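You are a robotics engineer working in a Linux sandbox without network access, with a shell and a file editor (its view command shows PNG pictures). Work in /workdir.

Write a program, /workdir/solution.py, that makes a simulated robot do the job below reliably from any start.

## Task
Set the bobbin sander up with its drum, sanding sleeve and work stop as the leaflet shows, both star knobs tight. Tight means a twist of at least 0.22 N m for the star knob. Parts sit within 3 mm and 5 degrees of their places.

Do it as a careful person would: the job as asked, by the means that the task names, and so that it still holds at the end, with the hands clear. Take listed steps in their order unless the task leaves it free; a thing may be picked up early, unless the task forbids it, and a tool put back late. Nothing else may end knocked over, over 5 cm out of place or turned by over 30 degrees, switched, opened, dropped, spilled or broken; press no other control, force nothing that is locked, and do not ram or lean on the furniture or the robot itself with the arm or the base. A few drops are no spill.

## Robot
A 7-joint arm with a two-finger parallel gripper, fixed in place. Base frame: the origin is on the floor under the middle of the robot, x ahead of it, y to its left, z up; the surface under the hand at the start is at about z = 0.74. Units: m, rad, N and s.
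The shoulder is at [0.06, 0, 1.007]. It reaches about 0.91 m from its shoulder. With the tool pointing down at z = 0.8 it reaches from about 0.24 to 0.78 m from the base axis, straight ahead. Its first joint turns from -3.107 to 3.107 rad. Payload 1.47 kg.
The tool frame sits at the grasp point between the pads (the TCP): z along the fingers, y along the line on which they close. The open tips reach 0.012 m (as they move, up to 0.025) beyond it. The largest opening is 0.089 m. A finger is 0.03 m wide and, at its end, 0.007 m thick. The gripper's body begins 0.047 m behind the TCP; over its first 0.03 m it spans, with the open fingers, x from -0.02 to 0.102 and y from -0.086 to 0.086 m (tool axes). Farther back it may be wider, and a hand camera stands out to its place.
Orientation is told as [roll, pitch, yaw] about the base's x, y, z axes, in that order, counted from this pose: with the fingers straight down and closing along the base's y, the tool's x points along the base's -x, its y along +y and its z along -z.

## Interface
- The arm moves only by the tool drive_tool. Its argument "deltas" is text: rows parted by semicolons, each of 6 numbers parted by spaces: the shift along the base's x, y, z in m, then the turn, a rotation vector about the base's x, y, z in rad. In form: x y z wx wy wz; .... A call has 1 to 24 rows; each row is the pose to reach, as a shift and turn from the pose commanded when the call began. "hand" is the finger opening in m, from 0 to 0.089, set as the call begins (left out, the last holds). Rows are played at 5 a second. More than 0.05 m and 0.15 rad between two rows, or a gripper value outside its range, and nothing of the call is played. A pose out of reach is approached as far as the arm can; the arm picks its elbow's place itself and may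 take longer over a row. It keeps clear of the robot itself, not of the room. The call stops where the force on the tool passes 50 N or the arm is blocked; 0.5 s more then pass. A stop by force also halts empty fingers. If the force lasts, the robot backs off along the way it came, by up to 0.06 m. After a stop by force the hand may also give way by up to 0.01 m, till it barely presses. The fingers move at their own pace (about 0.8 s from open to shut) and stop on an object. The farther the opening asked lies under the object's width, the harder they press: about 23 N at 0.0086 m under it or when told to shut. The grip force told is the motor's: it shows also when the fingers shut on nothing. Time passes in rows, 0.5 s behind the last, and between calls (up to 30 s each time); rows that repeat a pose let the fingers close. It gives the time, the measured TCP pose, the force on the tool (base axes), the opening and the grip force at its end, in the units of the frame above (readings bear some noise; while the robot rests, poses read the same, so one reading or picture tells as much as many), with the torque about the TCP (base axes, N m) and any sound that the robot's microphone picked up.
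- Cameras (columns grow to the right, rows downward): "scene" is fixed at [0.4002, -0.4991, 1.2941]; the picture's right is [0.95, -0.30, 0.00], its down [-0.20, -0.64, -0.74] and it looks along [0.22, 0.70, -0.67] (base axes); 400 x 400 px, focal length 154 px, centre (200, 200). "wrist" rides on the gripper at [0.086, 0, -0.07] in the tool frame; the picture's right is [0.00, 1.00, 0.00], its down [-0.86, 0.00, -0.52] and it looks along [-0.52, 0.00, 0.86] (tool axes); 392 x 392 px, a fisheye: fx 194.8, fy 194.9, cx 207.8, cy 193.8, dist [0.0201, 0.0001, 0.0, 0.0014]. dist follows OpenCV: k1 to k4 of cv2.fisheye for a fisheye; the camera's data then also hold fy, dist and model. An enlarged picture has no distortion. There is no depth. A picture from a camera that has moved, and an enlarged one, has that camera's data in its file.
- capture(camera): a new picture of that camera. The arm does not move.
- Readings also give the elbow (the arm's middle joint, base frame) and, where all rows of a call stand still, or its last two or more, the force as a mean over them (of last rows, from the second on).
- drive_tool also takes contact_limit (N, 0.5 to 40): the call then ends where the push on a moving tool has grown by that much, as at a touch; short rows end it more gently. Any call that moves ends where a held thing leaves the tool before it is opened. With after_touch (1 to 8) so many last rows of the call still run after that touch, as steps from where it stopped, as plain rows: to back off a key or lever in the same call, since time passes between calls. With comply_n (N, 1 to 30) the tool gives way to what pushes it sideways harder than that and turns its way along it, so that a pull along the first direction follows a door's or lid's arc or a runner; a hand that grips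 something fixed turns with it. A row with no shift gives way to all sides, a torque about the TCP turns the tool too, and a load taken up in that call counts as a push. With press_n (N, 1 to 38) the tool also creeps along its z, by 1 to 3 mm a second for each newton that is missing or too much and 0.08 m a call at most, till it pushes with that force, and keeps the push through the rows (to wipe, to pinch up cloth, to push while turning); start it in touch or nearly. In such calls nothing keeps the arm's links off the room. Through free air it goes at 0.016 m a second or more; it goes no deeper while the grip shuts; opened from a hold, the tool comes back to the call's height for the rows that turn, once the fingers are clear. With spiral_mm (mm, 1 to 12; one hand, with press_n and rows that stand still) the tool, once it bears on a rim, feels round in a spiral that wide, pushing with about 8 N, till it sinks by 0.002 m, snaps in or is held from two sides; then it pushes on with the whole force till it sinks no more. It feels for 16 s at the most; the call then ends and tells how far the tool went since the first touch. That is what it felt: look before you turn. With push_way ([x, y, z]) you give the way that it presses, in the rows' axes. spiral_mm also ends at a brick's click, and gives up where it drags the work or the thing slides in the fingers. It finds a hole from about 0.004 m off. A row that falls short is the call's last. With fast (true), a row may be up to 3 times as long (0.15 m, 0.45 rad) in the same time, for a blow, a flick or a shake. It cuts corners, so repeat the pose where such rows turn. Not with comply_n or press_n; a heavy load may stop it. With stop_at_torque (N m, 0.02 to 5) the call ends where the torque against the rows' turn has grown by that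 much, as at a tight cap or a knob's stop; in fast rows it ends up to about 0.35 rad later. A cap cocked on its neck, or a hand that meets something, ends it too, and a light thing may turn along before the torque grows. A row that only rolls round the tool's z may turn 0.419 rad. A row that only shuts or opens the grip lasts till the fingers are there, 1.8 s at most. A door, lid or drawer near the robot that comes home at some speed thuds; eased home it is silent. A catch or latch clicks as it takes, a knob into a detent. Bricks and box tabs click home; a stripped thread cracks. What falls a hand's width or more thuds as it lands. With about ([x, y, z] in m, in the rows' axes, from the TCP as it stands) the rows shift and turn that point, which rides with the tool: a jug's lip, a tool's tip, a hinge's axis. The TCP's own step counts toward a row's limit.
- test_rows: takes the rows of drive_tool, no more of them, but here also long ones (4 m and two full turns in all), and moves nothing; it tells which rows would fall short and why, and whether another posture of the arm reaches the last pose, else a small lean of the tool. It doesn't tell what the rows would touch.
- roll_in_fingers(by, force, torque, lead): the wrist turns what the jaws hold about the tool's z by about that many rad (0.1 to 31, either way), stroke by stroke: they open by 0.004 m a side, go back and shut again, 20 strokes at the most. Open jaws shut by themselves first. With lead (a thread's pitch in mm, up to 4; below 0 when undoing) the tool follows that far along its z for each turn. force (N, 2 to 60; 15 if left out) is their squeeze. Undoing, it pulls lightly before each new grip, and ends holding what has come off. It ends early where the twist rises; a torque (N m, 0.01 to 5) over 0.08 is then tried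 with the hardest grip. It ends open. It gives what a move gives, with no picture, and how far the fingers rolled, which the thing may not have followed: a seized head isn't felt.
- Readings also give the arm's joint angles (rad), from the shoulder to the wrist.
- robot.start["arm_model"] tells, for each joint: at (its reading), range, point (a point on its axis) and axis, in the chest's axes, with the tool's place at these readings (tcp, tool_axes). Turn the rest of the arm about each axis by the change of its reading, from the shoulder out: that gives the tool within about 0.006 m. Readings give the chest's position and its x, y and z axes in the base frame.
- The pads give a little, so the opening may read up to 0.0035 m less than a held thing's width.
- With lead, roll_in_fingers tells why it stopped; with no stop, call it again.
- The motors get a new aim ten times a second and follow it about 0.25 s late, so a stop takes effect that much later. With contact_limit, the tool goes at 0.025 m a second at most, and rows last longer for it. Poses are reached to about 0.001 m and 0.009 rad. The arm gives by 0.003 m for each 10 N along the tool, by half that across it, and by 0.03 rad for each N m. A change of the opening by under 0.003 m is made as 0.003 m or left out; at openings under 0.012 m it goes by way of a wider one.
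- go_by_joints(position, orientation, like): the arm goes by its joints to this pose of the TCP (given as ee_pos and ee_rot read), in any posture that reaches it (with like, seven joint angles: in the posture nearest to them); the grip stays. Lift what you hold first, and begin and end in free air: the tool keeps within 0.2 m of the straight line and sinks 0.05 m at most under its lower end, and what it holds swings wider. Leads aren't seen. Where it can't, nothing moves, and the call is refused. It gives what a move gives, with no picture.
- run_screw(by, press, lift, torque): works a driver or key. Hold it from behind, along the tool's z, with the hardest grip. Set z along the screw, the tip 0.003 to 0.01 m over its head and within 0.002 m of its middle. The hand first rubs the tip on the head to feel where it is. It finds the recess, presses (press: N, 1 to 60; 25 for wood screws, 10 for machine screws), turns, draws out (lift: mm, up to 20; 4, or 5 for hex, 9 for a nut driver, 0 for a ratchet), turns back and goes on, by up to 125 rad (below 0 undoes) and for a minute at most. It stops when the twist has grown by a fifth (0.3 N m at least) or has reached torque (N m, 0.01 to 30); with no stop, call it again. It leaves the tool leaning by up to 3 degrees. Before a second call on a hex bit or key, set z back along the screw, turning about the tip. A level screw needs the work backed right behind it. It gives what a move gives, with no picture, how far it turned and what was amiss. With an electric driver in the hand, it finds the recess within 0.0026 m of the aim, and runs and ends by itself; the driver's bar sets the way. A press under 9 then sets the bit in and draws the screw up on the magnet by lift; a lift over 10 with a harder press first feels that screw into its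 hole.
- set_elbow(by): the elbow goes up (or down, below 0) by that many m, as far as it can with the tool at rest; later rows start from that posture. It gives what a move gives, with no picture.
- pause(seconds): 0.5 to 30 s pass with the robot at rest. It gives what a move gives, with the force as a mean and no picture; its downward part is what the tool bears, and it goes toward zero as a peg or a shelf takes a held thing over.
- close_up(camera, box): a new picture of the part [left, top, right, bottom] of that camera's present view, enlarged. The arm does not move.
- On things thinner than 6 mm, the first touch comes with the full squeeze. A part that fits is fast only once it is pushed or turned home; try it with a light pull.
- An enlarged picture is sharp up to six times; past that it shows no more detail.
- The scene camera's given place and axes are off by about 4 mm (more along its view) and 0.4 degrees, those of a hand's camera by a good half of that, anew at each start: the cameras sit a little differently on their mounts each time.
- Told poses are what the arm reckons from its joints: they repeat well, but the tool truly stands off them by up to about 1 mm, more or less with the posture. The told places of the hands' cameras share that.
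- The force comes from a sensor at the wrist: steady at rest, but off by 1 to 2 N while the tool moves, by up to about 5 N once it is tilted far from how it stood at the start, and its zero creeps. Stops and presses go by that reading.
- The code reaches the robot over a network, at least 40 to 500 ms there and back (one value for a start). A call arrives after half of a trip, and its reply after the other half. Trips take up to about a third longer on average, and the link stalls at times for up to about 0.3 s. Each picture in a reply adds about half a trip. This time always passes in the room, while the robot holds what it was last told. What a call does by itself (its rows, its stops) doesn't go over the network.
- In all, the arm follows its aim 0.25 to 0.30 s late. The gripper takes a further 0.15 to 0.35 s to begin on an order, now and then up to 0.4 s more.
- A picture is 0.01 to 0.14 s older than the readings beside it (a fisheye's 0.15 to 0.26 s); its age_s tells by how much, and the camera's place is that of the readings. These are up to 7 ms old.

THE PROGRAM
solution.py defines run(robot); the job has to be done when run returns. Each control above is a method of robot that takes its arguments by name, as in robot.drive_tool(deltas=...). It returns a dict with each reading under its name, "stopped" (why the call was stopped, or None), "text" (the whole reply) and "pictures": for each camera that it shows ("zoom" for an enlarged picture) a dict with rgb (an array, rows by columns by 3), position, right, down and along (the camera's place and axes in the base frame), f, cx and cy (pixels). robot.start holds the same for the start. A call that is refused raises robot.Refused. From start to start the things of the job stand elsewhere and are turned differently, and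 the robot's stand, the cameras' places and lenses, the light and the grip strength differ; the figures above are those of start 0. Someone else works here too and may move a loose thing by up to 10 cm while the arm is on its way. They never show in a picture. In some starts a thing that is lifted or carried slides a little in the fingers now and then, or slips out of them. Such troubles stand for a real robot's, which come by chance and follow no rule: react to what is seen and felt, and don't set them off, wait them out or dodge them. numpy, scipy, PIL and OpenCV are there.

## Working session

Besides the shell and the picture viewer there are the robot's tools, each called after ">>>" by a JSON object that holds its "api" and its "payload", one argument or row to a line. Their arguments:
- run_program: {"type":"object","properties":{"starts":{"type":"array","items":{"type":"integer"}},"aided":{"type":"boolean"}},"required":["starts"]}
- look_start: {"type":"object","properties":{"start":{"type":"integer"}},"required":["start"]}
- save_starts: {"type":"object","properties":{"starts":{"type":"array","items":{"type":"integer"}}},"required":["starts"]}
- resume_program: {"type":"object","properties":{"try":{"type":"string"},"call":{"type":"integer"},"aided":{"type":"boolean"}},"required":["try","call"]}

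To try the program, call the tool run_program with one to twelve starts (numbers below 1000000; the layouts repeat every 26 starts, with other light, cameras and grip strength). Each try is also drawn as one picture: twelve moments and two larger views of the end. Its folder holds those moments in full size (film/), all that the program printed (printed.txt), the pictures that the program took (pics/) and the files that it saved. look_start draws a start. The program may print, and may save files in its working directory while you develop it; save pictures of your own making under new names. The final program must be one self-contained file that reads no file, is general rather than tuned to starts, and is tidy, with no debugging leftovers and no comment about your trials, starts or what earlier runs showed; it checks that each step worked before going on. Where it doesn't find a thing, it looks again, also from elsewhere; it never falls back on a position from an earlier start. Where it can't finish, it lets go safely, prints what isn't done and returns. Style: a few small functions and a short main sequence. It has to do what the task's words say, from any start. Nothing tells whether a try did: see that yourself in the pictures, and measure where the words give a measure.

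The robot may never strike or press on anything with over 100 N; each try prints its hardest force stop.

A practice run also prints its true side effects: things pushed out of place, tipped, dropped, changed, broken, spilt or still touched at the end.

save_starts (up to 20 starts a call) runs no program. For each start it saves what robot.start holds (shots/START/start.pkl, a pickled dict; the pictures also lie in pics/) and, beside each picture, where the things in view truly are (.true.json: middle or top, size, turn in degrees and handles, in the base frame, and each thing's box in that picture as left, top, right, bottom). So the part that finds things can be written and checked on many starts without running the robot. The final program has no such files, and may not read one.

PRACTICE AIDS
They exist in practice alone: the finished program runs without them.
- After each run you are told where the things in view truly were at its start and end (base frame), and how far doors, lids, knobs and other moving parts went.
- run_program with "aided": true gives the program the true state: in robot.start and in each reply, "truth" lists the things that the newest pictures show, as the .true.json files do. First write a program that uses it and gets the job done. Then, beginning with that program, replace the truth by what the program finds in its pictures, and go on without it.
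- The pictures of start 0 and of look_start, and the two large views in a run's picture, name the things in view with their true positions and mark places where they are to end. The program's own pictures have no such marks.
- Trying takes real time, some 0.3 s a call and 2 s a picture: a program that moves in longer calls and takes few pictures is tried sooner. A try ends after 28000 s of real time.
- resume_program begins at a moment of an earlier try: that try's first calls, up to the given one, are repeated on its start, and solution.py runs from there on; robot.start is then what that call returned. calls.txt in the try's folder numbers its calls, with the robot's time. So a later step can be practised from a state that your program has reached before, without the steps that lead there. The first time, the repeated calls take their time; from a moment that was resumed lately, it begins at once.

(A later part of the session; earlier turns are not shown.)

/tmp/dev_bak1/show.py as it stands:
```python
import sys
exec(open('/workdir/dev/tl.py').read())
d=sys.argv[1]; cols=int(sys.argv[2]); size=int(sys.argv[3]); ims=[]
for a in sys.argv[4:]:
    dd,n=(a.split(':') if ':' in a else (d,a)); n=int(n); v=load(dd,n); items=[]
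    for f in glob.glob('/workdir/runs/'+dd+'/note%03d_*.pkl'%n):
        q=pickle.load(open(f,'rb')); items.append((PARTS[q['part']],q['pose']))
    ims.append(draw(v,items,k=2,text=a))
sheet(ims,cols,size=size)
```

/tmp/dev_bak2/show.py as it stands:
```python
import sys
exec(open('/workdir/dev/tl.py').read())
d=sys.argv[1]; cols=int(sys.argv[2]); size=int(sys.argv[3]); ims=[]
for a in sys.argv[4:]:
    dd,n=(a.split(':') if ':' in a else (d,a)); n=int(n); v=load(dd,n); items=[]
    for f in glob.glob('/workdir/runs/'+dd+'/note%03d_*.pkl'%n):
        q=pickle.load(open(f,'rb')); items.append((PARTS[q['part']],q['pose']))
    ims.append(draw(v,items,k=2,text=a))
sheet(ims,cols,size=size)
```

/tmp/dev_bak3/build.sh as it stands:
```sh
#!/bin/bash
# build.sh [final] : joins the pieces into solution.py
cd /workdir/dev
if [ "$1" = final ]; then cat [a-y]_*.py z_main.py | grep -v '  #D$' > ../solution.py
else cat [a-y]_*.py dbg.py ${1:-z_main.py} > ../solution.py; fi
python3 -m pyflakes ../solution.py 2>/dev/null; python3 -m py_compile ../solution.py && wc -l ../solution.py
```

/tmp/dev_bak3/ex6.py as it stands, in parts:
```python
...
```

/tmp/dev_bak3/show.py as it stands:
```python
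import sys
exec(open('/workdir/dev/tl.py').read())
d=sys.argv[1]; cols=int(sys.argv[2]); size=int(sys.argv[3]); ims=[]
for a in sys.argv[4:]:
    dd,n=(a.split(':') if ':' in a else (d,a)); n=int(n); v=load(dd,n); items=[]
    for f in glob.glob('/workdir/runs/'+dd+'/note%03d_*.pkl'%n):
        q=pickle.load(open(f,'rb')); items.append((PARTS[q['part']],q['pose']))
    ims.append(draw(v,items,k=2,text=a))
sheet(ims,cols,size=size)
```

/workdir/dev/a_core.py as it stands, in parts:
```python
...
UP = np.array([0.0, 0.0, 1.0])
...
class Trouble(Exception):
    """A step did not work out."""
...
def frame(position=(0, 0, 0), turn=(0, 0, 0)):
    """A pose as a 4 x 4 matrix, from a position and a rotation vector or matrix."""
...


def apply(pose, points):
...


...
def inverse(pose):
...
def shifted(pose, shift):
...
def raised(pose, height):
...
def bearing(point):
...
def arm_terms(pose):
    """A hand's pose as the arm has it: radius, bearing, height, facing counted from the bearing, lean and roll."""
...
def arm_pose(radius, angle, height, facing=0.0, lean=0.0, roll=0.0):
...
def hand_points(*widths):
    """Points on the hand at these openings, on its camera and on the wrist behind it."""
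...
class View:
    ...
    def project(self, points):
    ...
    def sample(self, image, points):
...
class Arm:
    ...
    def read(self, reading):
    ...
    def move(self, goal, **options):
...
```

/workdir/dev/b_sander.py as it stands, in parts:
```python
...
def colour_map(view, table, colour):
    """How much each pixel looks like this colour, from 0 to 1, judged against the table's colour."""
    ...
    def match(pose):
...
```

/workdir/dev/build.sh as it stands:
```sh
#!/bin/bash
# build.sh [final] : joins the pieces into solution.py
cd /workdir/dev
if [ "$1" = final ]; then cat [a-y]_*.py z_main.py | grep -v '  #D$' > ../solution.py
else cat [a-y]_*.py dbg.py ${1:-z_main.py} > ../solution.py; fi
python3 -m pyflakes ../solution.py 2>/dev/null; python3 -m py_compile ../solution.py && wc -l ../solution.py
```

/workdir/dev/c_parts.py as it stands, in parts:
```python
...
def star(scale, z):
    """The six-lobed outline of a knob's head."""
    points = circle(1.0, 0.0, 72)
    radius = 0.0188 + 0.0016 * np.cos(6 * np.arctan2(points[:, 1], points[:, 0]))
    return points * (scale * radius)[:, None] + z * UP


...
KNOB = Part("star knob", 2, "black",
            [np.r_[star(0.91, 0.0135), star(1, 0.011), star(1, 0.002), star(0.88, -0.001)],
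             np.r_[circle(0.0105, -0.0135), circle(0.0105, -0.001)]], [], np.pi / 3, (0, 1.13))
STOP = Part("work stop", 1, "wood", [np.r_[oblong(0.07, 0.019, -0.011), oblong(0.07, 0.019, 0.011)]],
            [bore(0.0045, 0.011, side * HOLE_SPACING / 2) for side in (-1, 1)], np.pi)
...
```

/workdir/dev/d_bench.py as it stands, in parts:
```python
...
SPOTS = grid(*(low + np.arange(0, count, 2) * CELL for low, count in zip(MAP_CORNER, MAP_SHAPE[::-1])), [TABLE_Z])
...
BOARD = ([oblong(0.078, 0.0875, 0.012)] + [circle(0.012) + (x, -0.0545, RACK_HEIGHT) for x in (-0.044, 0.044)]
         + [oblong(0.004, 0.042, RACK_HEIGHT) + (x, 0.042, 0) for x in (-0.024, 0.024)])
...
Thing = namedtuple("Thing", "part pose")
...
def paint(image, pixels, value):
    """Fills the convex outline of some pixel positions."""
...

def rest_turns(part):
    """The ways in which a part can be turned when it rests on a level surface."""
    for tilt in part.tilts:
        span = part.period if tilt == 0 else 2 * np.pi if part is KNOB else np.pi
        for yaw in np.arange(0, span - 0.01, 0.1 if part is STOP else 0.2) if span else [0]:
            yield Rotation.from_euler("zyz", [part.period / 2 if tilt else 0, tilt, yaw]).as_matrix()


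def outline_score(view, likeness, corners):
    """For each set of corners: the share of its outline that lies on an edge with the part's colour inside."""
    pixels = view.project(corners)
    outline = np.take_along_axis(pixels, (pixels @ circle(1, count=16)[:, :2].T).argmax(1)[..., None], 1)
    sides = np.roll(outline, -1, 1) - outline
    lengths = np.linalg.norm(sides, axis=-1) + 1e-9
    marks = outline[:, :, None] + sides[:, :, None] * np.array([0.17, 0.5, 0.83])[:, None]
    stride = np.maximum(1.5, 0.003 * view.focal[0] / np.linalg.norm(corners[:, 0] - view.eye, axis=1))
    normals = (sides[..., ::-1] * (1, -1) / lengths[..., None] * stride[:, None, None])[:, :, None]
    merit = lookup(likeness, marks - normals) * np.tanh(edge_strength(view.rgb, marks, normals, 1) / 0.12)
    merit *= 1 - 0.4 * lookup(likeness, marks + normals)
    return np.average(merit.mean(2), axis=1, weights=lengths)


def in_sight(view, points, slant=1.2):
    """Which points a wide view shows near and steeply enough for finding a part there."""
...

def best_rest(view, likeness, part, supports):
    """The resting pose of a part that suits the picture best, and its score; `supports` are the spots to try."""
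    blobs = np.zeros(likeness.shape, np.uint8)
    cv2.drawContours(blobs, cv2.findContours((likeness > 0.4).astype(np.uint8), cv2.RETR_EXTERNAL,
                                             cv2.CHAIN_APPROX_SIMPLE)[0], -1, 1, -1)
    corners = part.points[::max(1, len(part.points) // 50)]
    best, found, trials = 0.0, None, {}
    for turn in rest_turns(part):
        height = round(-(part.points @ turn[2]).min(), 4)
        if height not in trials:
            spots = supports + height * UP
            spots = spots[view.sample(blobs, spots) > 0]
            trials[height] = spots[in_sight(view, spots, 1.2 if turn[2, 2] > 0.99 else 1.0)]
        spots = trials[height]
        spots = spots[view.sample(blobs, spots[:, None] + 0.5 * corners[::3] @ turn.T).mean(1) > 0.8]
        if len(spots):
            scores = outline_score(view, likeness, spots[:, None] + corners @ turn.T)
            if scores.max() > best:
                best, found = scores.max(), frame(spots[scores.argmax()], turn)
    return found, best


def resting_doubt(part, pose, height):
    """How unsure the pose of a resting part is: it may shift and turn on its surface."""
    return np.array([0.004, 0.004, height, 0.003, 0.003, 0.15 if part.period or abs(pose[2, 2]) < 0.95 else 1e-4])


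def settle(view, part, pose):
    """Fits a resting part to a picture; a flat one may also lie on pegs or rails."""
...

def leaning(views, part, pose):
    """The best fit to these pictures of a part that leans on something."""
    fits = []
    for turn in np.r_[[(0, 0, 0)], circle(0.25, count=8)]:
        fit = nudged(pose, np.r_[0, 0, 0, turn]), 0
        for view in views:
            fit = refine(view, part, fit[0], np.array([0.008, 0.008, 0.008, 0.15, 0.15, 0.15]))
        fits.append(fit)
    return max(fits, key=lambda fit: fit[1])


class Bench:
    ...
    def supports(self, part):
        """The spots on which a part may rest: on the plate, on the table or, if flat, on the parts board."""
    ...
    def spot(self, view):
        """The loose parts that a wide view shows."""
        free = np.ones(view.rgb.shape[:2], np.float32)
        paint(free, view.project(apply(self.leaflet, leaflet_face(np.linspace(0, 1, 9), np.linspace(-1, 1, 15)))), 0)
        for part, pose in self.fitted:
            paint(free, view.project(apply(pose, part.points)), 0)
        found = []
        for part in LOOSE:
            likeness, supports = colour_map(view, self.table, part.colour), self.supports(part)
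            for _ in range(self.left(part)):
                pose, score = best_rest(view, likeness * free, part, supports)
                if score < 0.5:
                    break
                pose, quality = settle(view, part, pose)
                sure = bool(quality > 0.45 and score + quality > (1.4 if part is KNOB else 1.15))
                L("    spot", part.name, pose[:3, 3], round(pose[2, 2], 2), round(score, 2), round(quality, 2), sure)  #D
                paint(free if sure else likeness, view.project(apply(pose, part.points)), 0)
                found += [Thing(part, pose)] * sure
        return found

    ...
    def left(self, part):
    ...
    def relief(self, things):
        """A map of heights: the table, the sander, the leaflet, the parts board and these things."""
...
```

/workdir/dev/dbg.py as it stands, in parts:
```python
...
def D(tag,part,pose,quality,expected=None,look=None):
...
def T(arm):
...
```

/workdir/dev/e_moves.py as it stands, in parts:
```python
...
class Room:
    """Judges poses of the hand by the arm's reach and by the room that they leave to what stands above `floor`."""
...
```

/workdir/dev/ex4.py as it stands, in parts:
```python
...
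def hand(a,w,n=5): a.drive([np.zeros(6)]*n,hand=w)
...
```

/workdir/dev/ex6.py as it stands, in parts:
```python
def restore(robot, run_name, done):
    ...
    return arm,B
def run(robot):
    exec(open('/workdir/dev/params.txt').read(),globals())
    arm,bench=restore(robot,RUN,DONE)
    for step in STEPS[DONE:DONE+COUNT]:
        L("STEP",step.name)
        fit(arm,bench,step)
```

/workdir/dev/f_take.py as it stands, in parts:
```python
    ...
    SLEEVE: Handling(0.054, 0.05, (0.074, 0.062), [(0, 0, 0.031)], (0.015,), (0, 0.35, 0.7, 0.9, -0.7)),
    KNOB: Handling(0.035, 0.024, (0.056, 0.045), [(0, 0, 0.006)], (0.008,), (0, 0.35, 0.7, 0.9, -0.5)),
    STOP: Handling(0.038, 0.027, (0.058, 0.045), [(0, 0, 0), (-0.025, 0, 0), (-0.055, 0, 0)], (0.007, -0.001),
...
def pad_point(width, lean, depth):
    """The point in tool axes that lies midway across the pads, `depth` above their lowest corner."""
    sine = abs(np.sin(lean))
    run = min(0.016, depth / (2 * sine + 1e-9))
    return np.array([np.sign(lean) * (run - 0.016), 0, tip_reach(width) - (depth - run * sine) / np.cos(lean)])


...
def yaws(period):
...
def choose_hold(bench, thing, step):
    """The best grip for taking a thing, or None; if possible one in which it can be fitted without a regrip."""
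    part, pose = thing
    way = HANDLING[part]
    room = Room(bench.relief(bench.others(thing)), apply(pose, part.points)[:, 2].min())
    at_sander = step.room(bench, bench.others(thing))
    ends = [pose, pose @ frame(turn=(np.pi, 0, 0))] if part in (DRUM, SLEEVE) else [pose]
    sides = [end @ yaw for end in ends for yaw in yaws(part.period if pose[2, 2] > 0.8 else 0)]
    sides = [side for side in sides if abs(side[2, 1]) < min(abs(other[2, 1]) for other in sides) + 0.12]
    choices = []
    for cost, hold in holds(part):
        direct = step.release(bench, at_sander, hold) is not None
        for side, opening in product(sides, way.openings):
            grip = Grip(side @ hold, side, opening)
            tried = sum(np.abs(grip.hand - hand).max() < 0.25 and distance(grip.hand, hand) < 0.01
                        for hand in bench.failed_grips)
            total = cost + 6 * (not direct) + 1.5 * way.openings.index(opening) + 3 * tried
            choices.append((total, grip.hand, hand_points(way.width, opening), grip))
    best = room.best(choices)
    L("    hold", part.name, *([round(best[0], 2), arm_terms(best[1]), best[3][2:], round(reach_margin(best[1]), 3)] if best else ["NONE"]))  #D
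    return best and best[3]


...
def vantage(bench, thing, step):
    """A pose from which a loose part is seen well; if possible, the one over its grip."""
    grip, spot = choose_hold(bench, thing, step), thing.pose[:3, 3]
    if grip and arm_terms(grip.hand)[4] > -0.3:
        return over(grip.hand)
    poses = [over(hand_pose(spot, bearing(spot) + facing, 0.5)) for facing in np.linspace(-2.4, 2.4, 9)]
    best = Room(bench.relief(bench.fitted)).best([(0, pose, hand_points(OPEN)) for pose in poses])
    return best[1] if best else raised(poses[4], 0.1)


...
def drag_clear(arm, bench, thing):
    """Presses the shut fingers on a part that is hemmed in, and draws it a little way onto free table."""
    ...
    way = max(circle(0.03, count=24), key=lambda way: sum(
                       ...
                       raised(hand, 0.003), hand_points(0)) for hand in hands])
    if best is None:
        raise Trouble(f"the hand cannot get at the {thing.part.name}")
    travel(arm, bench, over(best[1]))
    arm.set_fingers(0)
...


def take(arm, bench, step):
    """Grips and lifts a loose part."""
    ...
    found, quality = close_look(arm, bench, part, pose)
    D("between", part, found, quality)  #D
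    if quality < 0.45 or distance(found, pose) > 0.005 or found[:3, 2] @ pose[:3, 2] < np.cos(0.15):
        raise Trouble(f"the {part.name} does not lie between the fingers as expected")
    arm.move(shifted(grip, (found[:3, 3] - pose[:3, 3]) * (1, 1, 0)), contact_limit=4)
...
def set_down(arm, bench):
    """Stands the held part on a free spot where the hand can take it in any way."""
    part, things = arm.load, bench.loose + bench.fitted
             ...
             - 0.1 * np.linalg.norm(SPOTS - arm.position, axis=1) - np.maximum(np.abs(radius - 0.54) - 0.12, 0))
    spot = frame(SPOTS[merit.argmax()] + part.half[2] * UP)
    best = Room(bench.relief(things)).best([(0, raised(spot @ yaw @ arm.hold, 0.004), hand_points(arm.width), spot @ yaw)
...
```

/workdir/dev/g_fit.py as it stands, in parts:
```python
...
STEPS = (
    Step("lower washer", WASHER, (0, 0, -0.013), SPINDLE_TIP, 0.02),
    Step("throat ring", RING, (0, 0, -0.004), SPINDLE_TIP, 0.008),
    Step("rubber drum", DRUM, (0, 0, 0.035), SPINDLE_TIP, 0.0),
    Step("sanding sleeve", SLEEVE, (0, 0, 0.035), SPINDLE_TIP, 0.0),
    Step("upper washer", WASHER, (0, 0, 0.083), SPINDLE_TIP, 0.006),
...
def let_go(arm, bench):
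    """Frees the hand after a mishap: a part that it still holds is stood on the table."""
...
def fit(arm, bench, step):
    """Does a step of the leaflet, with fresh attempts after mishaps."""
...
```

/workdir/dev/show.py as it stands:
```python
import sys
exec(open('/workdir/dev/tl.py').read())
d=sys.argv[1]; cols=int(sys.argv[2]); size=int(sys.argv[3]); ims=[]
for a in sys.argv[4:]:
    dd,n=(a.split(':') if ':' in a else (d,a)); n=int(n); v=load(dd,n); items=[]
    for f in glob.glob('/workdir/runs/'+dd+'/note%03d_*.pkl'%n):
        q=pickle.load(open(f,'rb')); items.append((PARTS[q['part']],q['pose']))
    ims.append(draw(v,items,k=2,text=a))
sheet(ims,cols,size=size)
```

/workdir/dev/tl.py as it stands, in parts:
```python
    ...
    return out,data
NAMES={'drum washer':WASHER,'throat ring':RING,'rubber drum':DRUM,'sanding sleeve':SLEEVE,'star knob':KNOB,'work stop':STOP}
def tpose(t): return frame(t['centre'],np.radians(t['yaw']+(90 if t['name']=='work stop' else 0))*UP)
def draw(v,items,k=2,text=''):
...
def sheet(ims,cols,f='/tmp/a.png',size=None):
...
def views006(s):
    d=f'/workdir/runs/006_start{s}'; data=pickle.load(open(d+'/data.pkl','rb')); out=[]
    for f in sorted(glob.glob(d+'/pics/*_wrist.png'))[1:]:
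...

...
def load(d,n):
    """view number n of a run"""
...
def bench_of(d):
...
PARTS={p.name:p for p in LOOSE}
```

```bash
cd /workdir && cp -r dev /tmp/dev_bak4 && python3 - <<'EOF'
import re
p='dev/d_bench.py'; s=open(p).read()
old=s[s.index('def rest_turns(part):'):s.index('def outline_score')]
new='''def rest_turns(part, tilt):
    """The ways in which a part can be turned when it rests on a level surface at this tilt."""
    span = part.period if tilt == 0 else 2 * np.pi if part is KNOB else np.pi
    return [Rotation.from_euler("zyz", [part.period / 2 if tilt else 0, tilt, yaw]).as_matrix()
            for yaw in np.arange(0, max(span - 0.01, 0.01), 0.1 if part is STOP else 0.2)]


'''
s=s.replace(old,new)
old=s[s.index('def best_rest('):s.index('def resting_doubt')]
new='''def best_rest(view, likeness, part, tilt, supports):
    """The pose of a part resting at this tilt that suits the picture best, and its score."""
    blobs = np.zeros(likeness.shape, np.uint8)
    cv2.drawContours(blobs, cv2.findContours((likeness > 0.4).astype(np.uint8), cv2.RETR_EXTERNAL,
                                             cv2.CHAIN_APPROX_SIMPLE)[0], -1, 1, -1)
    corners, turns = part.points[::max(1, len(part.points) // 50)], rest_turns(part, tilt)
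    middles = supports - (part.points @ turns[0][2]).min() * UP
    middles = middles[view.sample(blobs, middles) > 0]
    middles = middles[in_sight(view, middles, 1.0 if tilt else 1.2)]
    best, found = 0.0, None
    for turn in turns:
        spots = middles[view.sample(blobs, middles[:, None] + 0.5 * corners[::3] @ turn.T).mean(1) > 0.8]
        if len(spots):
            scores = outline_score(view, likeness, spots[:, None] + corners @ turn.T)
            if scores.max() > best:
                best, found = scores.max(), frame(spots[scores.argmax()], turn)
    return found, best


'''
s=s.replace(old,new)
s=s.replace('''def leaning(views''','''def likeliest(view, likeness, part, supports):
    """The likeliest pose of a part on one of these spots, standing rather than lying, and whether it is sure."""
    best, found, sure = 0.0, None, False
    for tilt in part.tilts:
        handicap = 0.1 if tilt else 0
        pose, score = best_rest(view, likeness, part, tilt, supports) if best < 1.75 else (None, 0)
        if score >= 0.5:
            pose, quality = settle(view, part, pose)
            L("    spot", part.name, pose[:3, 3], round(pose[2, 2], 2), round(score, 2), round(quality, 2))  #D
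            if score + quality - handicap > best:
                best, found = score + quality - handicap, pose
                sure = bool(quality > 0.45 and score + quality > (1.4 if part is KNOB else 1.15))
    return found, sure


def leaning(views''')
old=s[s.index('            for _ in range(self.left(part)):\n'):s.index('                paint(free if sure')]
new='''            if part is STOP and self.board is not None:
                paint(likeness, view.project(apply(self.board, BOARD[0])), 0)
            for _ in range(self.left(part)):
                pose, sure = likeliest(view, likeness * free, part, supports)
                if pose is None:
                    break
'''
s=s.replace(old,new)
open(p,'w').write(s)
EOF
cat > /tmp/det.py <<'EOF'
import sys
exec(open('/workdir/dev/tl.py').read())
from multiprocessing import Pool
REC=[]
def L(*a):
    if a and a[0]=="    spot": REC.append(a[1:])
def job(d):
    out=[]
    if not os.path.exists(d+'/log.txt'): return out
    k=-1; names=[s.name for s in STEPS]; caps=[]
    for line in open(d+'/log.txt'):
        if line.startswith('STEP'): k=names.index(line[5:].strip())
        m=re.match(r'  #(\d+) capture',line)
        if m: caps.append((int(m.group(1)),k))
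    B=bench_of(d)
    for n,k in caps[:70]:
        try: v=load(d,n)
        except Exception as e: continue
        if v.dist is None or v.width<0.08 or v.truth is None: continue
        if k<0 and v.hand[2,3]<1.0: continue
        B.fitted=[Thing(s.part,B.sander@s.seat) for s in STEPS[:max(k,0)]]
        REC.clear(); found=B.spot(v)
        for part,pose in found:
            name,pos=part.name,pose[:3,3]
            tn='drum washer' if name=='washer' else name
            ts=[t for t in v.truth if t['name']==tn]
            t=min(ts,key=lambda t:np.linalg.norm(t['centre']-pos)) if ts else None
            err=np.linalg.norm((t['centre']-pos)[:2]) if t else 9
            out.append((os.path.basename(d),n,name,np.round(pos,3).tolist(),round(float(pose[2,2]),2),round(float(err),3),t and t['tilt'],round(float(np.linalg.norm(pos-v.eye)),2),[tuple(map(float,r[2:])) for r in REC if r[0]==name and np.linalg.norm(r[1]-pos)<0.04]))
    return out
if __name__=='__main__':
    ds=sorted(sum([glob.glob('/workdir/runs/'+g) for g in sys.argv[1:]],[]))
    with Pool(2) as p: res=sum(p.map(job,ds,1),[])
    pickle.dump(res,open('/tmp/det.pkl','wb'))
    for name in PARTS:
        rs=[r for r in res if r[2]==name]
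        good=[r for r in rs if r[5]<0.025 and (abs(r[4])>0.9)==(r[6]<30 or r[6]>150)]
        print(name,len(rs),'good',len(good))
        for r in [r for r in rs if r not in good][:25]: print('   ',r)
EOF
export OMP_NUM_THREADS=1 OPENBLAS_NUM_THREADS=1; time python3 /tmp/det.py '016*' '020*' '021*' '022*'; head -5 runs/022_start14/calls.txt; wc -l runs/022_start14/calls.txt
```

```text
throat ring 67 good 67
work stop 173 good 173
sanding sleeve 65 good 64
    ('016_start3', 34, 'sanding sleeve', [0.339, -0.296, 0.767], -0.0, 0.02, 0, 0.55, [(-0.0, 0.62, 0.81)])
rubber drum 79 good 79
star knob 224 good 219
    ('016_start2', 208, 'star knob', [0.694, -0.243, 0.756], 0.43, 0.005, 0, 0.21, [(1.0, 0.99, 0.73), (0.43, 0.99, 0.87)])
    ('016_start2', 351, 'star knob', [0.394, -0.196, 0.756], 0.43, 0.006, 0, 0.21, [(1.0, 1.0, 0.73), (0.43, 0.99, 0.92)])
    ('016_start5', 370, 'star knob', [0.63, -0.327, 0.756], 0.43, 0.005, 0, 0.21, [(1.0, 0.99, 0.59), (0.43, 0.99, 0.76)])
    ('020_start10', 287, 'star knob', [0.458, 0.235, 0.756], 0.43, 0.006, 0, 0.21, [(1.0, 0.99, 0.69), (0.43, 0.98, 0.86)])
    ('020_start15', 155, 'star knob', [0.756, 0.152, 0.756], 0.43, 0.007, 0, 0.22, [(1.0, 0.85, 0.7), (0.43, 0.9, 0.76)])
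washer 138 good 138
1 3.3 s go_by_joints
2 4.4 s pause
3 5.4 s pause
4 5.5 s capture
5 8.1 s drive_tool
579 runs/022_start14/calls.txt
real	2m40.792s
user	4m0.608s
sys	0m34.348s
```

```bash
cd /workdir && cat > /tmp/k.py <<'EOF'
exec(open('/workdir/dev/tl.py').read())
ims=[]
for d,n in (('016_start2',208),('016_start2',351),('016_start5',370),('020_start10',287),('020_start15',155)):
    v=load(d,n); B=bench_of(d)
    like=colour_map(v,B.table,'black')
    ts=[t for t in v.truth if t['name']=='star knob']; t=min(ts,key=lambda t:np.linalg.norm(t['centre']-v.eye+ (0,0,0.1)))
    sup=B.supports(KNOB); sup=sup[np.linalg.norm(sup-t['centre'],axis=1)<0.04]
    for tilt in KNOB.tilts:
        pose,score=best_rest(v,like,KNOB,tilt,sup); pose,q=settle(v,KNOB,pose)
        im=draw(v,[(KNOB,pose)],k=8); u=v.project(pose[:3,3])*8
        im=im.crop((u[0]-200,u[1]-200,u[0]+200,u[1]+200)); ImageDraw.Draw(im).text((2,2),f'{d} {n} {q:.2f} {(pose[:3,3]-t["centre"])*1000}',fill=(255,255,0)); ims.append(im)
sheet(ims[::2]+ims[1::2],5,size=360)
EOF
python3 /tmp/k.py
```

```text
(no output)
```

View /tmp/a.png

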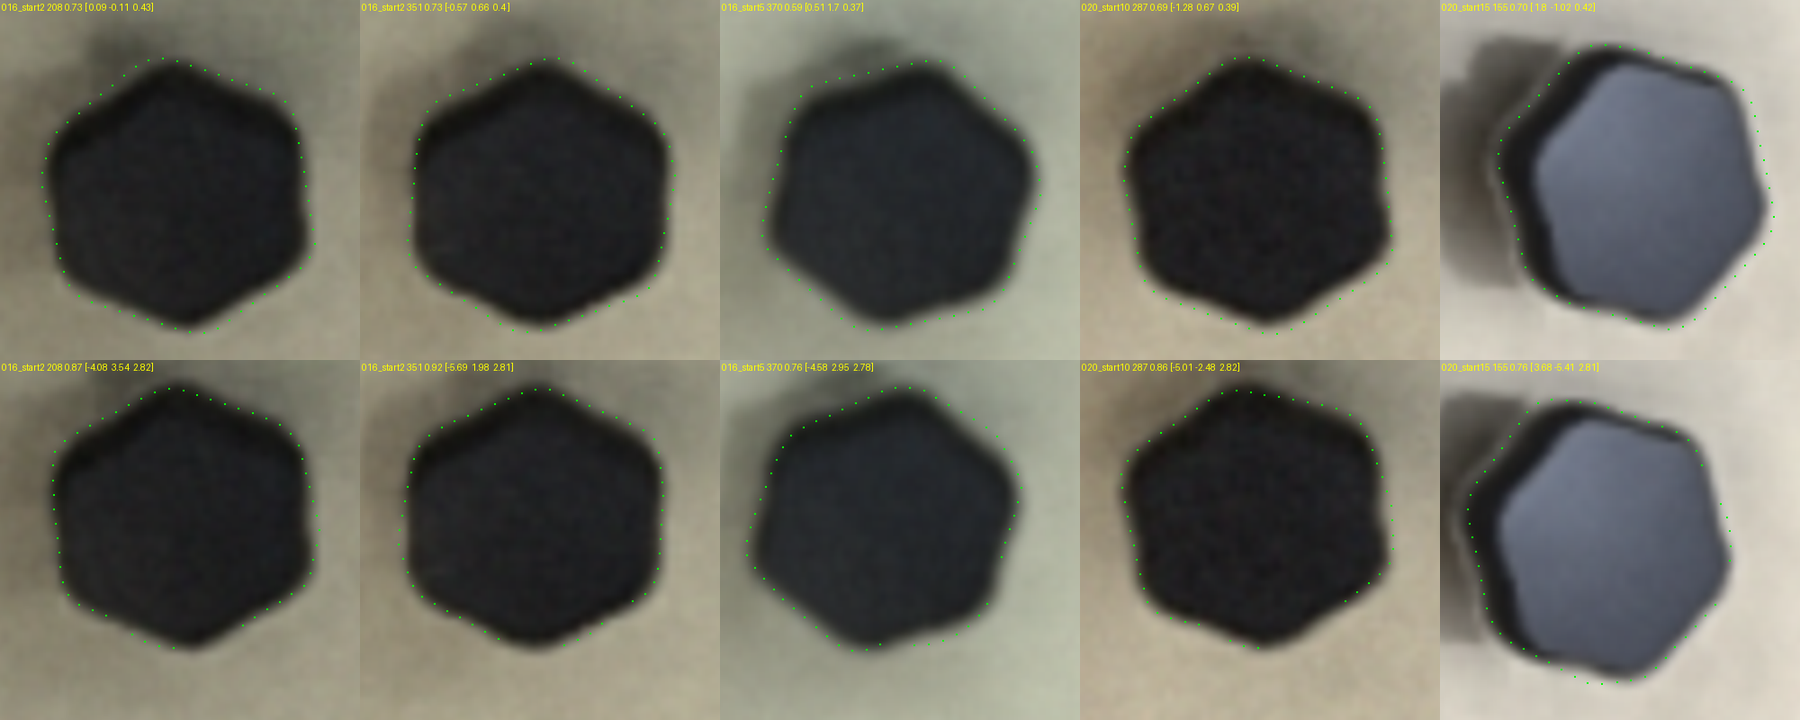

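```bash
cd /workdir && python3 - <<'EOF'
p='dev/f_take.py'; s=open(p).read()
s=s.replace('''    """A pose from which a loose part is seen well; if possible, the one over its grip."""
    grip, spot = choose_hold(bench, thing, step), thing.pose[:3, 3]
    if grip and arm_terms(grip.hand)[4] > -0.3:
''','''    """A pose from which a loose part is seen well; if possible, the one over its grip. A knob is seen from straight
    above, since at a slant it looks the same whether it stands or lies."""
    grip, spot = thing.part is not KNOB and choose_hold(bench, thing, step), thing.pose[:3, 3]
    if grip and arm_terms(grip.hand)[4] > -0.3:
''')
s=s.replace("bearing(spot) + facing, 0.5)) for facing in np.linspace(-2.4, 2.4, 9)]","bearing(spot) + facing, 0.6)) for facing in np.linspace(-2.4, 2.4, 9)]")
open(p,'w').write(s)
s=open('dev/ex6.py').read()
s=s[:s.index('def run(robot)')]+'''def run(robot):
    exec(open('/workdir/dev/params.txt').read(),globals())
    arm,bench=restore(robot,RUN,DONE)
    step=STEPS[DONE]
    L("STEP",step.name)
    for h,lean in DROPS:
        for k in range(6):
            try:
                take(arm,bench,step)
                if abs(arm_terms(arm.hold)[4])>0.01 and step.part is KNOB or (arm.pose@inverse(arm.hold))[2,2]<0.9:
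                    raise Trouble('regrip')
                break
            except Trouble as e:
                L("TROUBLE",e); T(arm); let_go(arm,bench)
        t=arm_terms(arm.pose); t[2]+=h; t[4]+=lean
        arm.move(arm_pose(*t)); arm.load=None
        w=arm.width+0.012; t[1]+=0.03
        arm.move(arm_pose(*t),step=0.005,hand=w); arm.asked=w
        t[2]=0.9; arm.move(arm_pose(*t))
        L("DROPPED",h,lean); T(arm)
    fit(arm,bench,step)
'''
open('dev/ex8.py','w').write(s)
EOF
echo "RUN='020_start14';DONE=7;DROPS=[(0,0),(0.03,0),(0.03,0.4),(0.06,0),(0.1,0.2)]" > dev/params.txt; dev/build.sh ex8.py; sed -n 490,496p runs/022_start14/calls.txt
```

```text
1516 ../solution.py
490 971.8 s drive_tool
491 972.8 s pause
492 972.9 s capture
493 973.0 s close_up
494 977.9 s drive_tool
495 981.3 s drive_tool
496 982.4 s pause
```

>>> {"api": "resume_program", "payload": {
  "try": "022_start14",
  "call": 493,
  "aided": true
}}

```text
start 14: the program crashed; ended at 1396 s after 290 calls; force stops 0; side effects: none; picture: runs/023_start14/film.png
truly, at the start (base frame, m): drum washer middle [0.447, 0.309, 0.765], turned -62.0 degrees; throat ring middle [0.554, 0.315, 0.766], turned -62.0 degrees; rubber drum middle [0.487, -0.21, 0.785], turned 77.0 degrees; sanding sleeve middle [0.765, -0.288, 0.785], turned -62.0 degrees; drum washer middle [0.488, 0.231, 0.765], turned -62.0 degrees; work stop middle [0.648, -0.162, 0.751], turned 86.0 degrees; star knob middle [0.459, -0.055, 0.753], turned -97.0 degrees; star knob middle [0.345, -0.222, 0.753], turned -84.0 degrees
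truly, at the end (base frame, m): drum washer middle [0.605, 0.01, 0.849], turned -139.0 degrees; throat ring middle [0.605, 0.01, 0.762], turned -137.0 degrees; sanding sleeve middle [0.605, 0.01, 0.801], turned -42.0 degrees; work stop middle [0.605, 0.111, 0.777], turned 90.0 degrees; star knob middle [0.605, 0.01, 0.865], turned -148.0 degrees; star knob middle [0.411, -0.257, 0.753], turned 71.0 degrees
Traceback (most recent call last):
  File "solution.py", line 269, in call
    self.read(getattr(self.robot, control)(**arguments))
              ~~~~~~~~~~~~~~~~~~~~~~~~~~~~^^^^^^^^^^^^^
  File "solution.py", line 1468, in f
    try: r=getattr(s.r,name)(**k)
           ~~~~~~~~~~~~~~~~~^^^^^
Refused: 0.1007 is not a number from 0 to 0.089

During handling of the above exception, another exception occurred:

Traceback (most recent call last):
  File "solution.py", line 1513, in run
    arm.move(arm_pose(*t),step=0.005,hand=w); arm.asked=w
    ~~~~~~~~^^^^^^^^^^^^^^^^^^^^^^^^^^^^^^^^
  File "solution.py", line 299, in move
    return self.follow([goal], **options)
           ~~~~~~~~~~~^^^^^^^^^^^^^^^^^^^
  File "solution.py", line 293, in follow
    stopped = self.drive(rows, **options)
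  File "solution.py", line 280, in drive
    return self.call("drive_tool", deltas=text, **options)
           ~~~~~~~~~^^^^^^^^^^^^^^^^^^^^^^^^^^^^^^^^^^^^^^
  File "solution.py", line 271, in call
    raise Trouble(f"the robot refused a call: {refusal}")
<run_path>.Trouble: the robot refused a call: 0.1007 is not a number from 0 to 0.089
```

```bash
cd /workdir && dev/lg 023_start14 "STEP" 400 | grep -v "pause" | grep -E "DROP|NOTE|TROUB|spot star|close|between|hold|sound|stopped" | cut -c1-170 | head -90
```

```text
    spot star knob [ 0.3442 -0.2211  0.7535] 1.0 0.97 1.0
    spot star knob [ 0.3446 -0.2221  0.7534] 1.0 0.99 1.0
    close star knob @9 [ 0.3444 -0.2218  0.7535] q=0.96 tilt=[-0. -0.] | true [0.345, -0.222, 0.753] tilt 0 yaw -84.0 err=[-0.6  0.2  0.5]
    hold star knob 0.0 [ 0.3607 -0.6623  0.7758  0.2409 -0.     -0.0005] (0.056,) 0.364
    between star knob @15 [ 0.3449 -0.2223  0.7535] q=0.78 tilt=[-0.  -0.1] | true [0.345, -0.222, 0.753] tilt 0 yaw -84.0 err=[-0.1 -0.3  0.5]
DROPPED 0 0
    NOTE star knob [0.348, -0.22, 0.753] tilt 0
    NOTE star knob [0.348, -0.22, 0.753] tilt 0
    spot star knob [ 0.3465 -0.219   0.7535] 1.0 0.98 1.0
    spot star knob [ 0.3468 -0.2195  0.7534] 1.0 1.0 1.0
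    close star knob @35 [ 0.3466 -0.2192  0.7535] q=0.93 tilt=[-0. -0.] | true [0.348, -0.22, 0.753] tilt 0 yaw -82.0 err=[-1.4  0.8  0.5]
    hold star knob 0.0 [ 0.3608 -0.6529  0.7758  0.2622  0.0001 -0.0005] (0.056,) 0.364
    between star knob @41 [ 0.347  -0.2196  0.7535] q=0.76 tilt=[-0.  -0.1] | true [0.348, -0.22, 0.753] tilt 0 yaw -82.0 err=[-1.   0.4  0.5]
DROPPED 0.03 0
    NOTE star knob [0.279, -0.203, 0.756] tilt 63
    NOTE star knob [0.279, -0.203, 0.756] tilt 63
    spot star knob [ 0.2732 -0.2034  0.7535] 1.0 0.67 0.65
    spot star knob [ 0.2784 -0.2011  0.7558] 0.43 0.9 1.0
    spot star knob [ 0.2756 -0.2035  0.7535] 1.0 0.98 0.48
    spot star knob [ 0.2786 -0.2028  0.7557] 0.43 0.97 0.98
    close star knob @64 [ 0.2787 -0.2025  0.7558] q=0.83 tilt=[-51.3  -7. ] | true [0.279, -0.203, 0.756] tilt 63 yaw 98.0 err=[-0.3  0.5 -0.2]
    hold star knob 7.4 [ 0.2845 -0.8075  0.7717 -2.1974 -0.4285 -0.0003] (0.056,) 0.484
    between star knob @70 [ 0.2768 -0.2043  0.7568] q=0.54 tilt=[-51.3   6.8] | true [0.279, -0.203, 0.756] tilt 63 yaw 98.0 err=[-2.2 -1.3  0.8]
TROUBLE the star knob does not lie between the fingers as expected
    NOTE star knob [0.279, -0.203, 0.756] tilt 63
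    NOTE star knob [0.279, -0.203, 0.756] tilt 63
    spot star knob [ 0.2759 -0.2038  0.7535] 1.0 0.95 0.48
    spot star knob [ 0.2785 -0.2026  0.7557] 0.43 0.97 1.0
    close star knob @83 [ 0.2785 -0.2025  0.7558] q=0.87 tilt=[-51.3  -7.1] | true [0.279, -0.203, 0.756] tilt 63 yaw 98.0 err=[-0.5  0.5 -0.2]
    hold star knob 10.4 [ 0.2843 -0.808   0.7717 -2.1961 -0.4283 -0.0004] (0.056,) 0.484
    between star knob @90 [ 0.2769 -0.2043  0.7568] q=0.55 tilt=[-51.4   6.6] | true [0.279, -0.203, 0.756] tilt 63 yaw 98.0 err=[-2.1 -1.3  0.8]
TROUBLE the star knob does not lie between the fingers as expected
    NOTE star knob [0.279, -0.203, 0.756] tilt 63
    NOTE star knob [0.279, -0.203, 0.756] tilt 63
    spot star knob [ 0.276  -0.2035  0.7535] 1.0 0.95 0.48
    spot star knob [ 0.2785 -0.2026  0.7557] 0.43 0.95 1.0
    close star knob @103 [ 0.2785 -0.2024  0.7558] q=0.91 tilt=[-51.3  -7. ] | true [0.279, -0.203, 0.756] tilt 63 yaw 98.0 err=[-0.5  0.6 -0.2]
    hold star knob 13.4 [ 0.2843 -0.8078  0.7717 -2.197  -0.4284 -0.0004] (0.056,) 0.484
    between star knob @109 [ 0.2778 -0.2042  0.7568] q=0.54 tilt=[-51.3   7. ] | true [0.279, -0.203, 0.756] tilt 63 yaw 98.0 err=[-1.2 -1.2  0.8]
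TROUBLE the star knob does not lie between the fingers as expected
    NOTE star knob [0.279, -0.203, 0.756] tilt 63
    NOTE star knob [0.279, -0.203, 0.756] tilt 63
    spot star knob [ 0.2782 -0.2013  0.7535] 1.0 0.71 0.35
    spot star knob [ 0.2785 -0.202   0.7558] 0.43 0.94 0.98
    close star knob @121 [ 0.2785 -0.2024  0.7558] q=0.89 tilt=[-51.3  -6.9] | true [0.279, -0.203, 0.756] tilt 63 yaw 98.0 err=[-0.5  0.6 -0.2]
    hold star knob 16.4 [ 0.2842 -0.8076  0.7717 -2.1998 -0.4279  0.0002] (0.056,) 0.484
  #124 drive {'cl': 4, 'n': 8} t=1171.6 p=[0.2732, -0.2036, 0.8015] r=[-0.002, -0.003, 2.62] F=[0.3, 0.7, 1.0] w=0.0 g=22.9 stopped in row 8: CONTACT
TROUBLE the star knob had to be drawn clear
    NOTE star knob [0.297, -0.2, 0.753] tilt 0
    NOTE star knob [0.297, -0.2, 0.753] tilt 0
    spot star knob [ 0.2962 -0.1998  0.7534] 1.0 1.0 1.0
    close star knob @136 [ 0.2961 -0.1994  0.7535] q=0.92 tilt=[-0. -0.] | true [0.297, -0.2, 0.753] tilt 0 yaw 95.0 err=[-0.9  0.6  0.5]
    hold star knob 0.0 [ 0.3091 -0.7014  0.7758  0.2709 -0.     -0.0004] (0.056,) 0.415
    between star knob @143 [ 0.2965 -0.1999  0.7535] q=0.78 tilt=[-0.  -0.1] | true [0.297, -0.2, 0.753] tilt 0 yaw 95.0 err=[-0.5  0.1  0.5]
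DROPPED 0.03 0.4
    NOTE star knob [0.38, -0.256, 0.753] tilt 180
    NOTE star knob [0.38, -0.256, 0.753] tilt 180
    spot star knob [ 0.3838 -0.2534  0.7535] 1.0 0.88 0.83
    spot star knob [ 0.3839 -0.2555  0.7558] 0.43 0.95 0.67
    spot star knob [ 0.3802 -0.2568  0.7535] 1.0 1.0 0.46
    spot star knob [ 0.3775 -0.2579  0.7558] 0.43 0.93 0.59
    close star knob @163 [ 0.38   -0.2553  0.7535] q=0.56 tilt=[0. 0.] | true [0.38, -0.256, 0.753] tilt 180 yaw 70.0 err=[-0.   0.7  0.5]
    hold star knob 0.0 [ 0.4093 -0.6733  0.7758 -0.1927 -0.0001  0.0004] (0.056,) 0.315
    between star knob @169 [ 0.3788 -0.2541  0.7535] q=0.16 tilt=[0. 0.] | true [0.38, -0.256, 0.753] tilt 180 yaw 70.0 err=[-1.2  1.9  0.5]
TROUBLE the star knob does not lie between the fingers as expected
    NOTE star knob [0.38, -0.256, 0.753] tilt 180
    NOTE star knob [0.38, -0.256, 0.753] tilt 180
    spot star knob [ 0.3798 -0.2549  0.7535] 1.0 0.98 0.48
    spot star knob [ 0.3778 -0.2538  0.7558] 0.43 0.95 0.57
    close star knob @178 [ 0.3816 -0.2552  0.7535] q=0.45 tilt=[0. 0.] | true [0.38, -0.256, 0.753] tilt 180 yaw 70.0 err=[1.6 0.8 0.5]
    hold star knob 0.0 [ 0.4105 -0.6709  0.7758  0.8611 -0.0002  0.0005] (0.056,) 0.314
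    between star knob @185 [ 0.3854 -0.2549  0.7535] q=0.20 tilt=[-0.  0.] | true [0.38, -0.256, 0.753] tilt 180 yaw 70.0 err=[5.4 1.1 0.5]
TROUBLE the star knob does not lie between the fingers as expected
    NOTE star knob [0.38, -0.256, 0.753] tilt 180
    NOTE star knob [0.38, -0.256, 0.753] tilt 180
    spot star knob [ 0.3801 -0.2568  0.7535] 1.0 1.0 0.46
    spot star knob [ 0.3776 -0.2582  0.7558] 0.43 0.93 0.57
    close star knob @194 [ 0.3798 -0.2553  0.7535] q=0.68 tilt=[0. 0.] | true [0.38, -0.256, 0.753] tilt 180 yaw 70.0 err=[-0.2  0.7  0.5]
    hold star knob 0.0 [ 0.4092 -0.6737  0.7758 -1.2412  0.0004  0.0002] (0.056,) 0.315
    between star knob @201 [ 0.3801 -0.2537  0.7535] q=0.17 tilt=[0. 0.] | true [0.38, -0.256, 0.753] tilt 180 yaw 70.0 err=[0.1 2.3 0.5]
TROUBLE the star knob does not lie between the fingers as expected
    NOTE star knob [0.38, -0.256, 0.753] tilt 180
    NOTE star knob [0.38, -0.256, 0.753] tilt 180
    spot star knob [ 0.3798 -0.256   0.7534] 1.0 1.0 0.46
    spot star knob [ 0.3774 -0.2582  0.7558] 0.43 0.95 0.57
    close star knob @210 [ 0.3796 -0.2556  0.7535] q=0.69 tilt=[0. 0.] | true [0.38, -0.256, 0.753] tilt 180 yaw 70.0 err=[-0.4  0.4  0.5]
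    hold star knob 0.0 [ 0.4092 -0.6746  0.7758  1.9043 -0.0005 -0.0003] (0.056,) 0.315
  #213 drive {'cl': 4, 'n': 9} t=1296.1 p=[0.3791, -0.2551, 0.7905] r=[0.0, -0.002, 2.62] F=[-0.5, 0.8, 2.1] w=0.0 g=22.3 stopped in row 9: CONTACT
TROUBLE the star knob had to be drawn clear
    NOTE star knob [0.411, -0.257, 0.753] tilt 180
```

```bash
cd /workdir && python3 dev/show.py 023_start14 4 420 64 69 70 163 168 169 15 9
```

```text
(no output)
```

View /tmp/a.png

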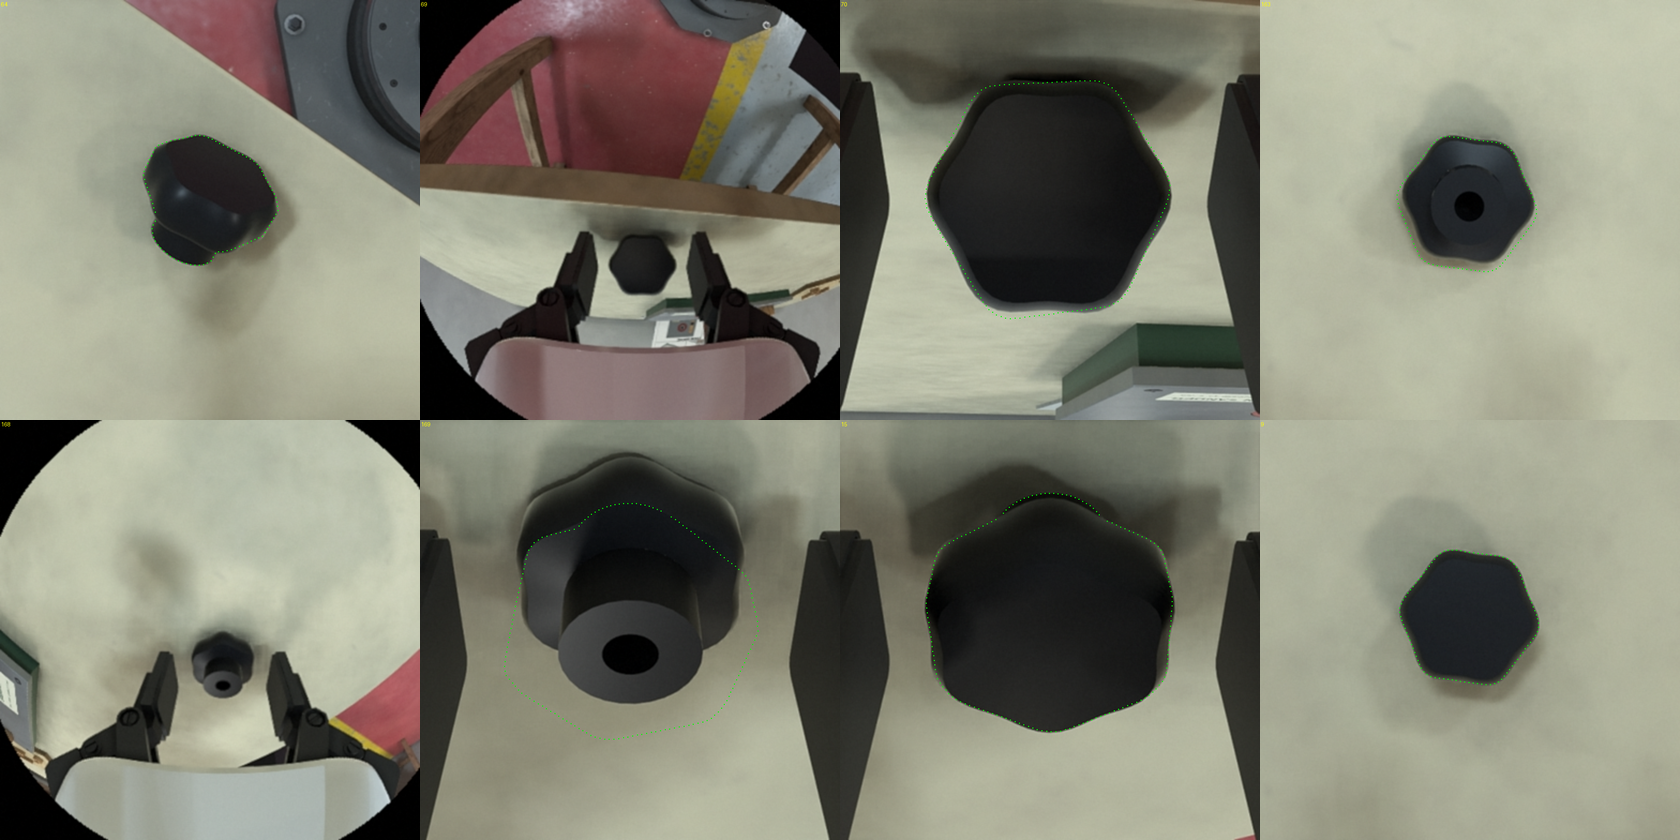

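```bash
cd /workdir && python3 - <<'EOF'
p='dev/c_parts.py'; s=open(p).read()
s=s.replace("np.pi / 3, (0, 1.13))","np.pi / 3, (0, 1.1, np.pi))").replace("radius = 0.0188 + 0.0016","radius = 0.0186 + 0.0016")
open(p,'w').write(s)
p='dev/d_bench.py'; s=open(p).read()
s=s.replace("span = part.period if tilt == 0 else","span = part.period if tilt in (0, np.pi) else")
open(p,'w').write(s)
p='dev/f_take.py'; s=open(p).read()
s=s.replace("[(0, 0, 0.006)], (0.008,), (0, 0.35, 0.7, 0.9, -0.5)),","[(0, 0, 0.006)], (0.008, 0.005), (0, 0.35, 0.7, 0.9, -0.5, -2.2)),")
s=s.replace('''    sine = abs(np.sin(lean))
    run =''','''    lean = np.arctan(np.tan(lean))
    sine = abs(np.sin(lean))
    run =''')
s=s.replace("yaws(part.period if pose[2, 2] > 0.8 else 0)]","yaws(part.period if abs(pose[2, 2]) > 0.8 else 0)]")
s=s.replace("or found[:3, 2] @ pose[:3, 2] < np.cos(0.15):","or tipped > (0.4 if part is KNOB else 0.15):")
s=s.replace('''    D("between", part, found, quality)  #D
''','''    D("between", part, found, quality)  #D
    tipped = np.linalg.norm(found[:3, 2] - pose[:3, 2])
''')
old=s[s.index('    spot = frame(SPOTS[merit.argmax()]'):s.index('    if best is None:\n        raise Trouble(f"there is no room')]
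new='''    rests = [yaw @ frame(turn=(0, tilt, 0)) for yaw in yaws(0) for tilt in (0, 1.6, -1.6)]
    rests = [shifted(rest, SPOTS[merit.argmax()] - apply(rest, part.points)[:, 2].min() * UP) for rest in rests]
    best = Room(bench.relief(things)).best([(-10 * rest[2, 2], raised(rest @ arm.hold, 0.004), hand_points(arm.width), rest)
                                            for rest in rests])
'''
s=s.replace(old,new)
s=s.replace('''"""Stands the held part on a free spot where the hand can take it in any way."""''','''"""Stands the held part on a free spot where the hand can take it in any way; if it is held upside down, it is
    laid on its side."""''')
open(p,'w').write(s)
EOF
sed -i 's/for h,lean in DROPS:/for h,lean in DROPS:/; s/t=arm_terms(arm.pose); t\[2\]+=h/assert arm.load\n        t=arm_terms(arm.pose); t[2]+=h/' dev/ex8.py
grep -n "DROPPED 0.03 0.4" -B2 -A12 runs/023_start14/log.txt | cut -c1-120; echo "RUN='020_start14';DONE=7;DROPS=[(0,0.3),(0.02,0.4),(0.03,-0.3)]" > dev/params.txt; dev/build.sh ex8.py
```

```text
203-  #148 drive {'hand': 0.0474, 'n': 2} t=1206.4 p=[0.3035, -0.1925, 0.8194] r=[-0.005, 0.4, 2.738] F=[-0.1, 0.8, 1.2]
204-  #149 drive {'n': 3} t=1208.0 p=[0.3024, -0.1927, 0.8998] r=[-0.005, 0.4, 2.738] F=[-0.4, 0.6, 0.8] T=[-0.09, 0.01,
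205:DROPPED 0.03 0.4
206-  #150 pause {'seconds': 0.5} t=1209.1 p=[0.3024, -0.1926, 0.8998] r=[-0.005, 0.4, 2.738] F=[-0.1, 0.5, 1.1] T=[-0.0
207-  #151 capture
208-  #152 pause {'seconds': 0.5} t=1210.2 p=[0.3024, -0.1926, 0.8998] r=[-0.005, 0.4, 2.738] F=[0.0, 0.7, 0.9] T=[-0.1,
209-  #153 capture
210-    NOTE star knob [0.38, -0.256, 0.753] tilt 180
211-    NOTE star knob [0.38, -0.256, 0.753] tilt 180
212-  #154 drive {'n': 1} t=1211.2 p=[0.3103, -0.1983, 0.9142] r=[-0.005, 0.4, 2.74] F=[0.0, 1.0, 1.2] T=[-0.13, 0.07, -
213-  #155 drive {'hand': 0.089, 'n': 13} t=1214.4 p=[0.4654, -0.216, 1.0605] r=[0.009, 0.449, 2.662] F=[-0.1, 0.9, 2.1]
214-  #156 pause {'seconds': 0.5} t=1215.5 p=[0.4663, -0.2166, 1.0605] r=[0.009, 0.449, 2.662] F=[-0.4, 1.1, 1.6] T=[-0.
215-  #157 pause {'seconds': 0.5} t=1216.5 p=[0.4662, -0.2165, 1.0605] r=[0.009, 0.449, 2.662] F=[-0.4, 1.0, 1.6] T=[-0.
216-  #158 capture
217-    spot star knob [ 0.3838 -0.2534  0.7535] 1.0 0.88 0.83
1521 ../solution.py
```

>>> {"api": "resume_program", "payload": {
  "try": "023_start14",
  "call": 646,
  "aided": true
}}

```text
start 14: the program crashed; ended at 1997 s after 477 calls; force stops 0; side effects: none; picture: runs/024_start14/film.png
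truly, at the start (base frame, m): drum washer middle [0.447, 0.309, 0.765], turned -62.0 degrees; throat ring middle [0.554, 0.315, 0.766], turned -62.0 degrees; rubber drum middle [0.487, -0.21, 0.785], turned 77.0 degrees; sanding sleeve middle [0.765, -0.288, 0.785], turned -62.0 degrees; drum washer middle [0.488, 0.231, 0.765], turned -62.0 degrees; work stop middle [0.648, -0.162, 0.751], turned 86.0 degrees; star knob middle [0.459, -0.055, 0.753], turned -97.0 degrees; star knob middle [0.345, -0.222, 0.753], turned -84.0 degrees
truly, at the end (base frame, m): drum washer middle [0.605, 0.01, 0.849], turned -139.0 degrees; throat ring middle [0.605, 0.01, 0.762], turned -137.0 degrees; sanding sleeve middle [0.605, 0.01, 0.801], turned -42.0 degrees; work stop middle [0.605, 0.111, 0.777], turned 90.0 degrees; star knob middle [0.605, 0.01, 0.865], turned -148.0 degrees; star knob middle [0.4, -0.244, 0.758], turned -134.0 degrees; parts board middle [0.516, 0.295, 0.753], turned -62.0 degrees
Traceback (most recent call last):
  File "solution.py", line 1514, in run
    assert arm.load
           ^^^^^^^^
AssertionError
```

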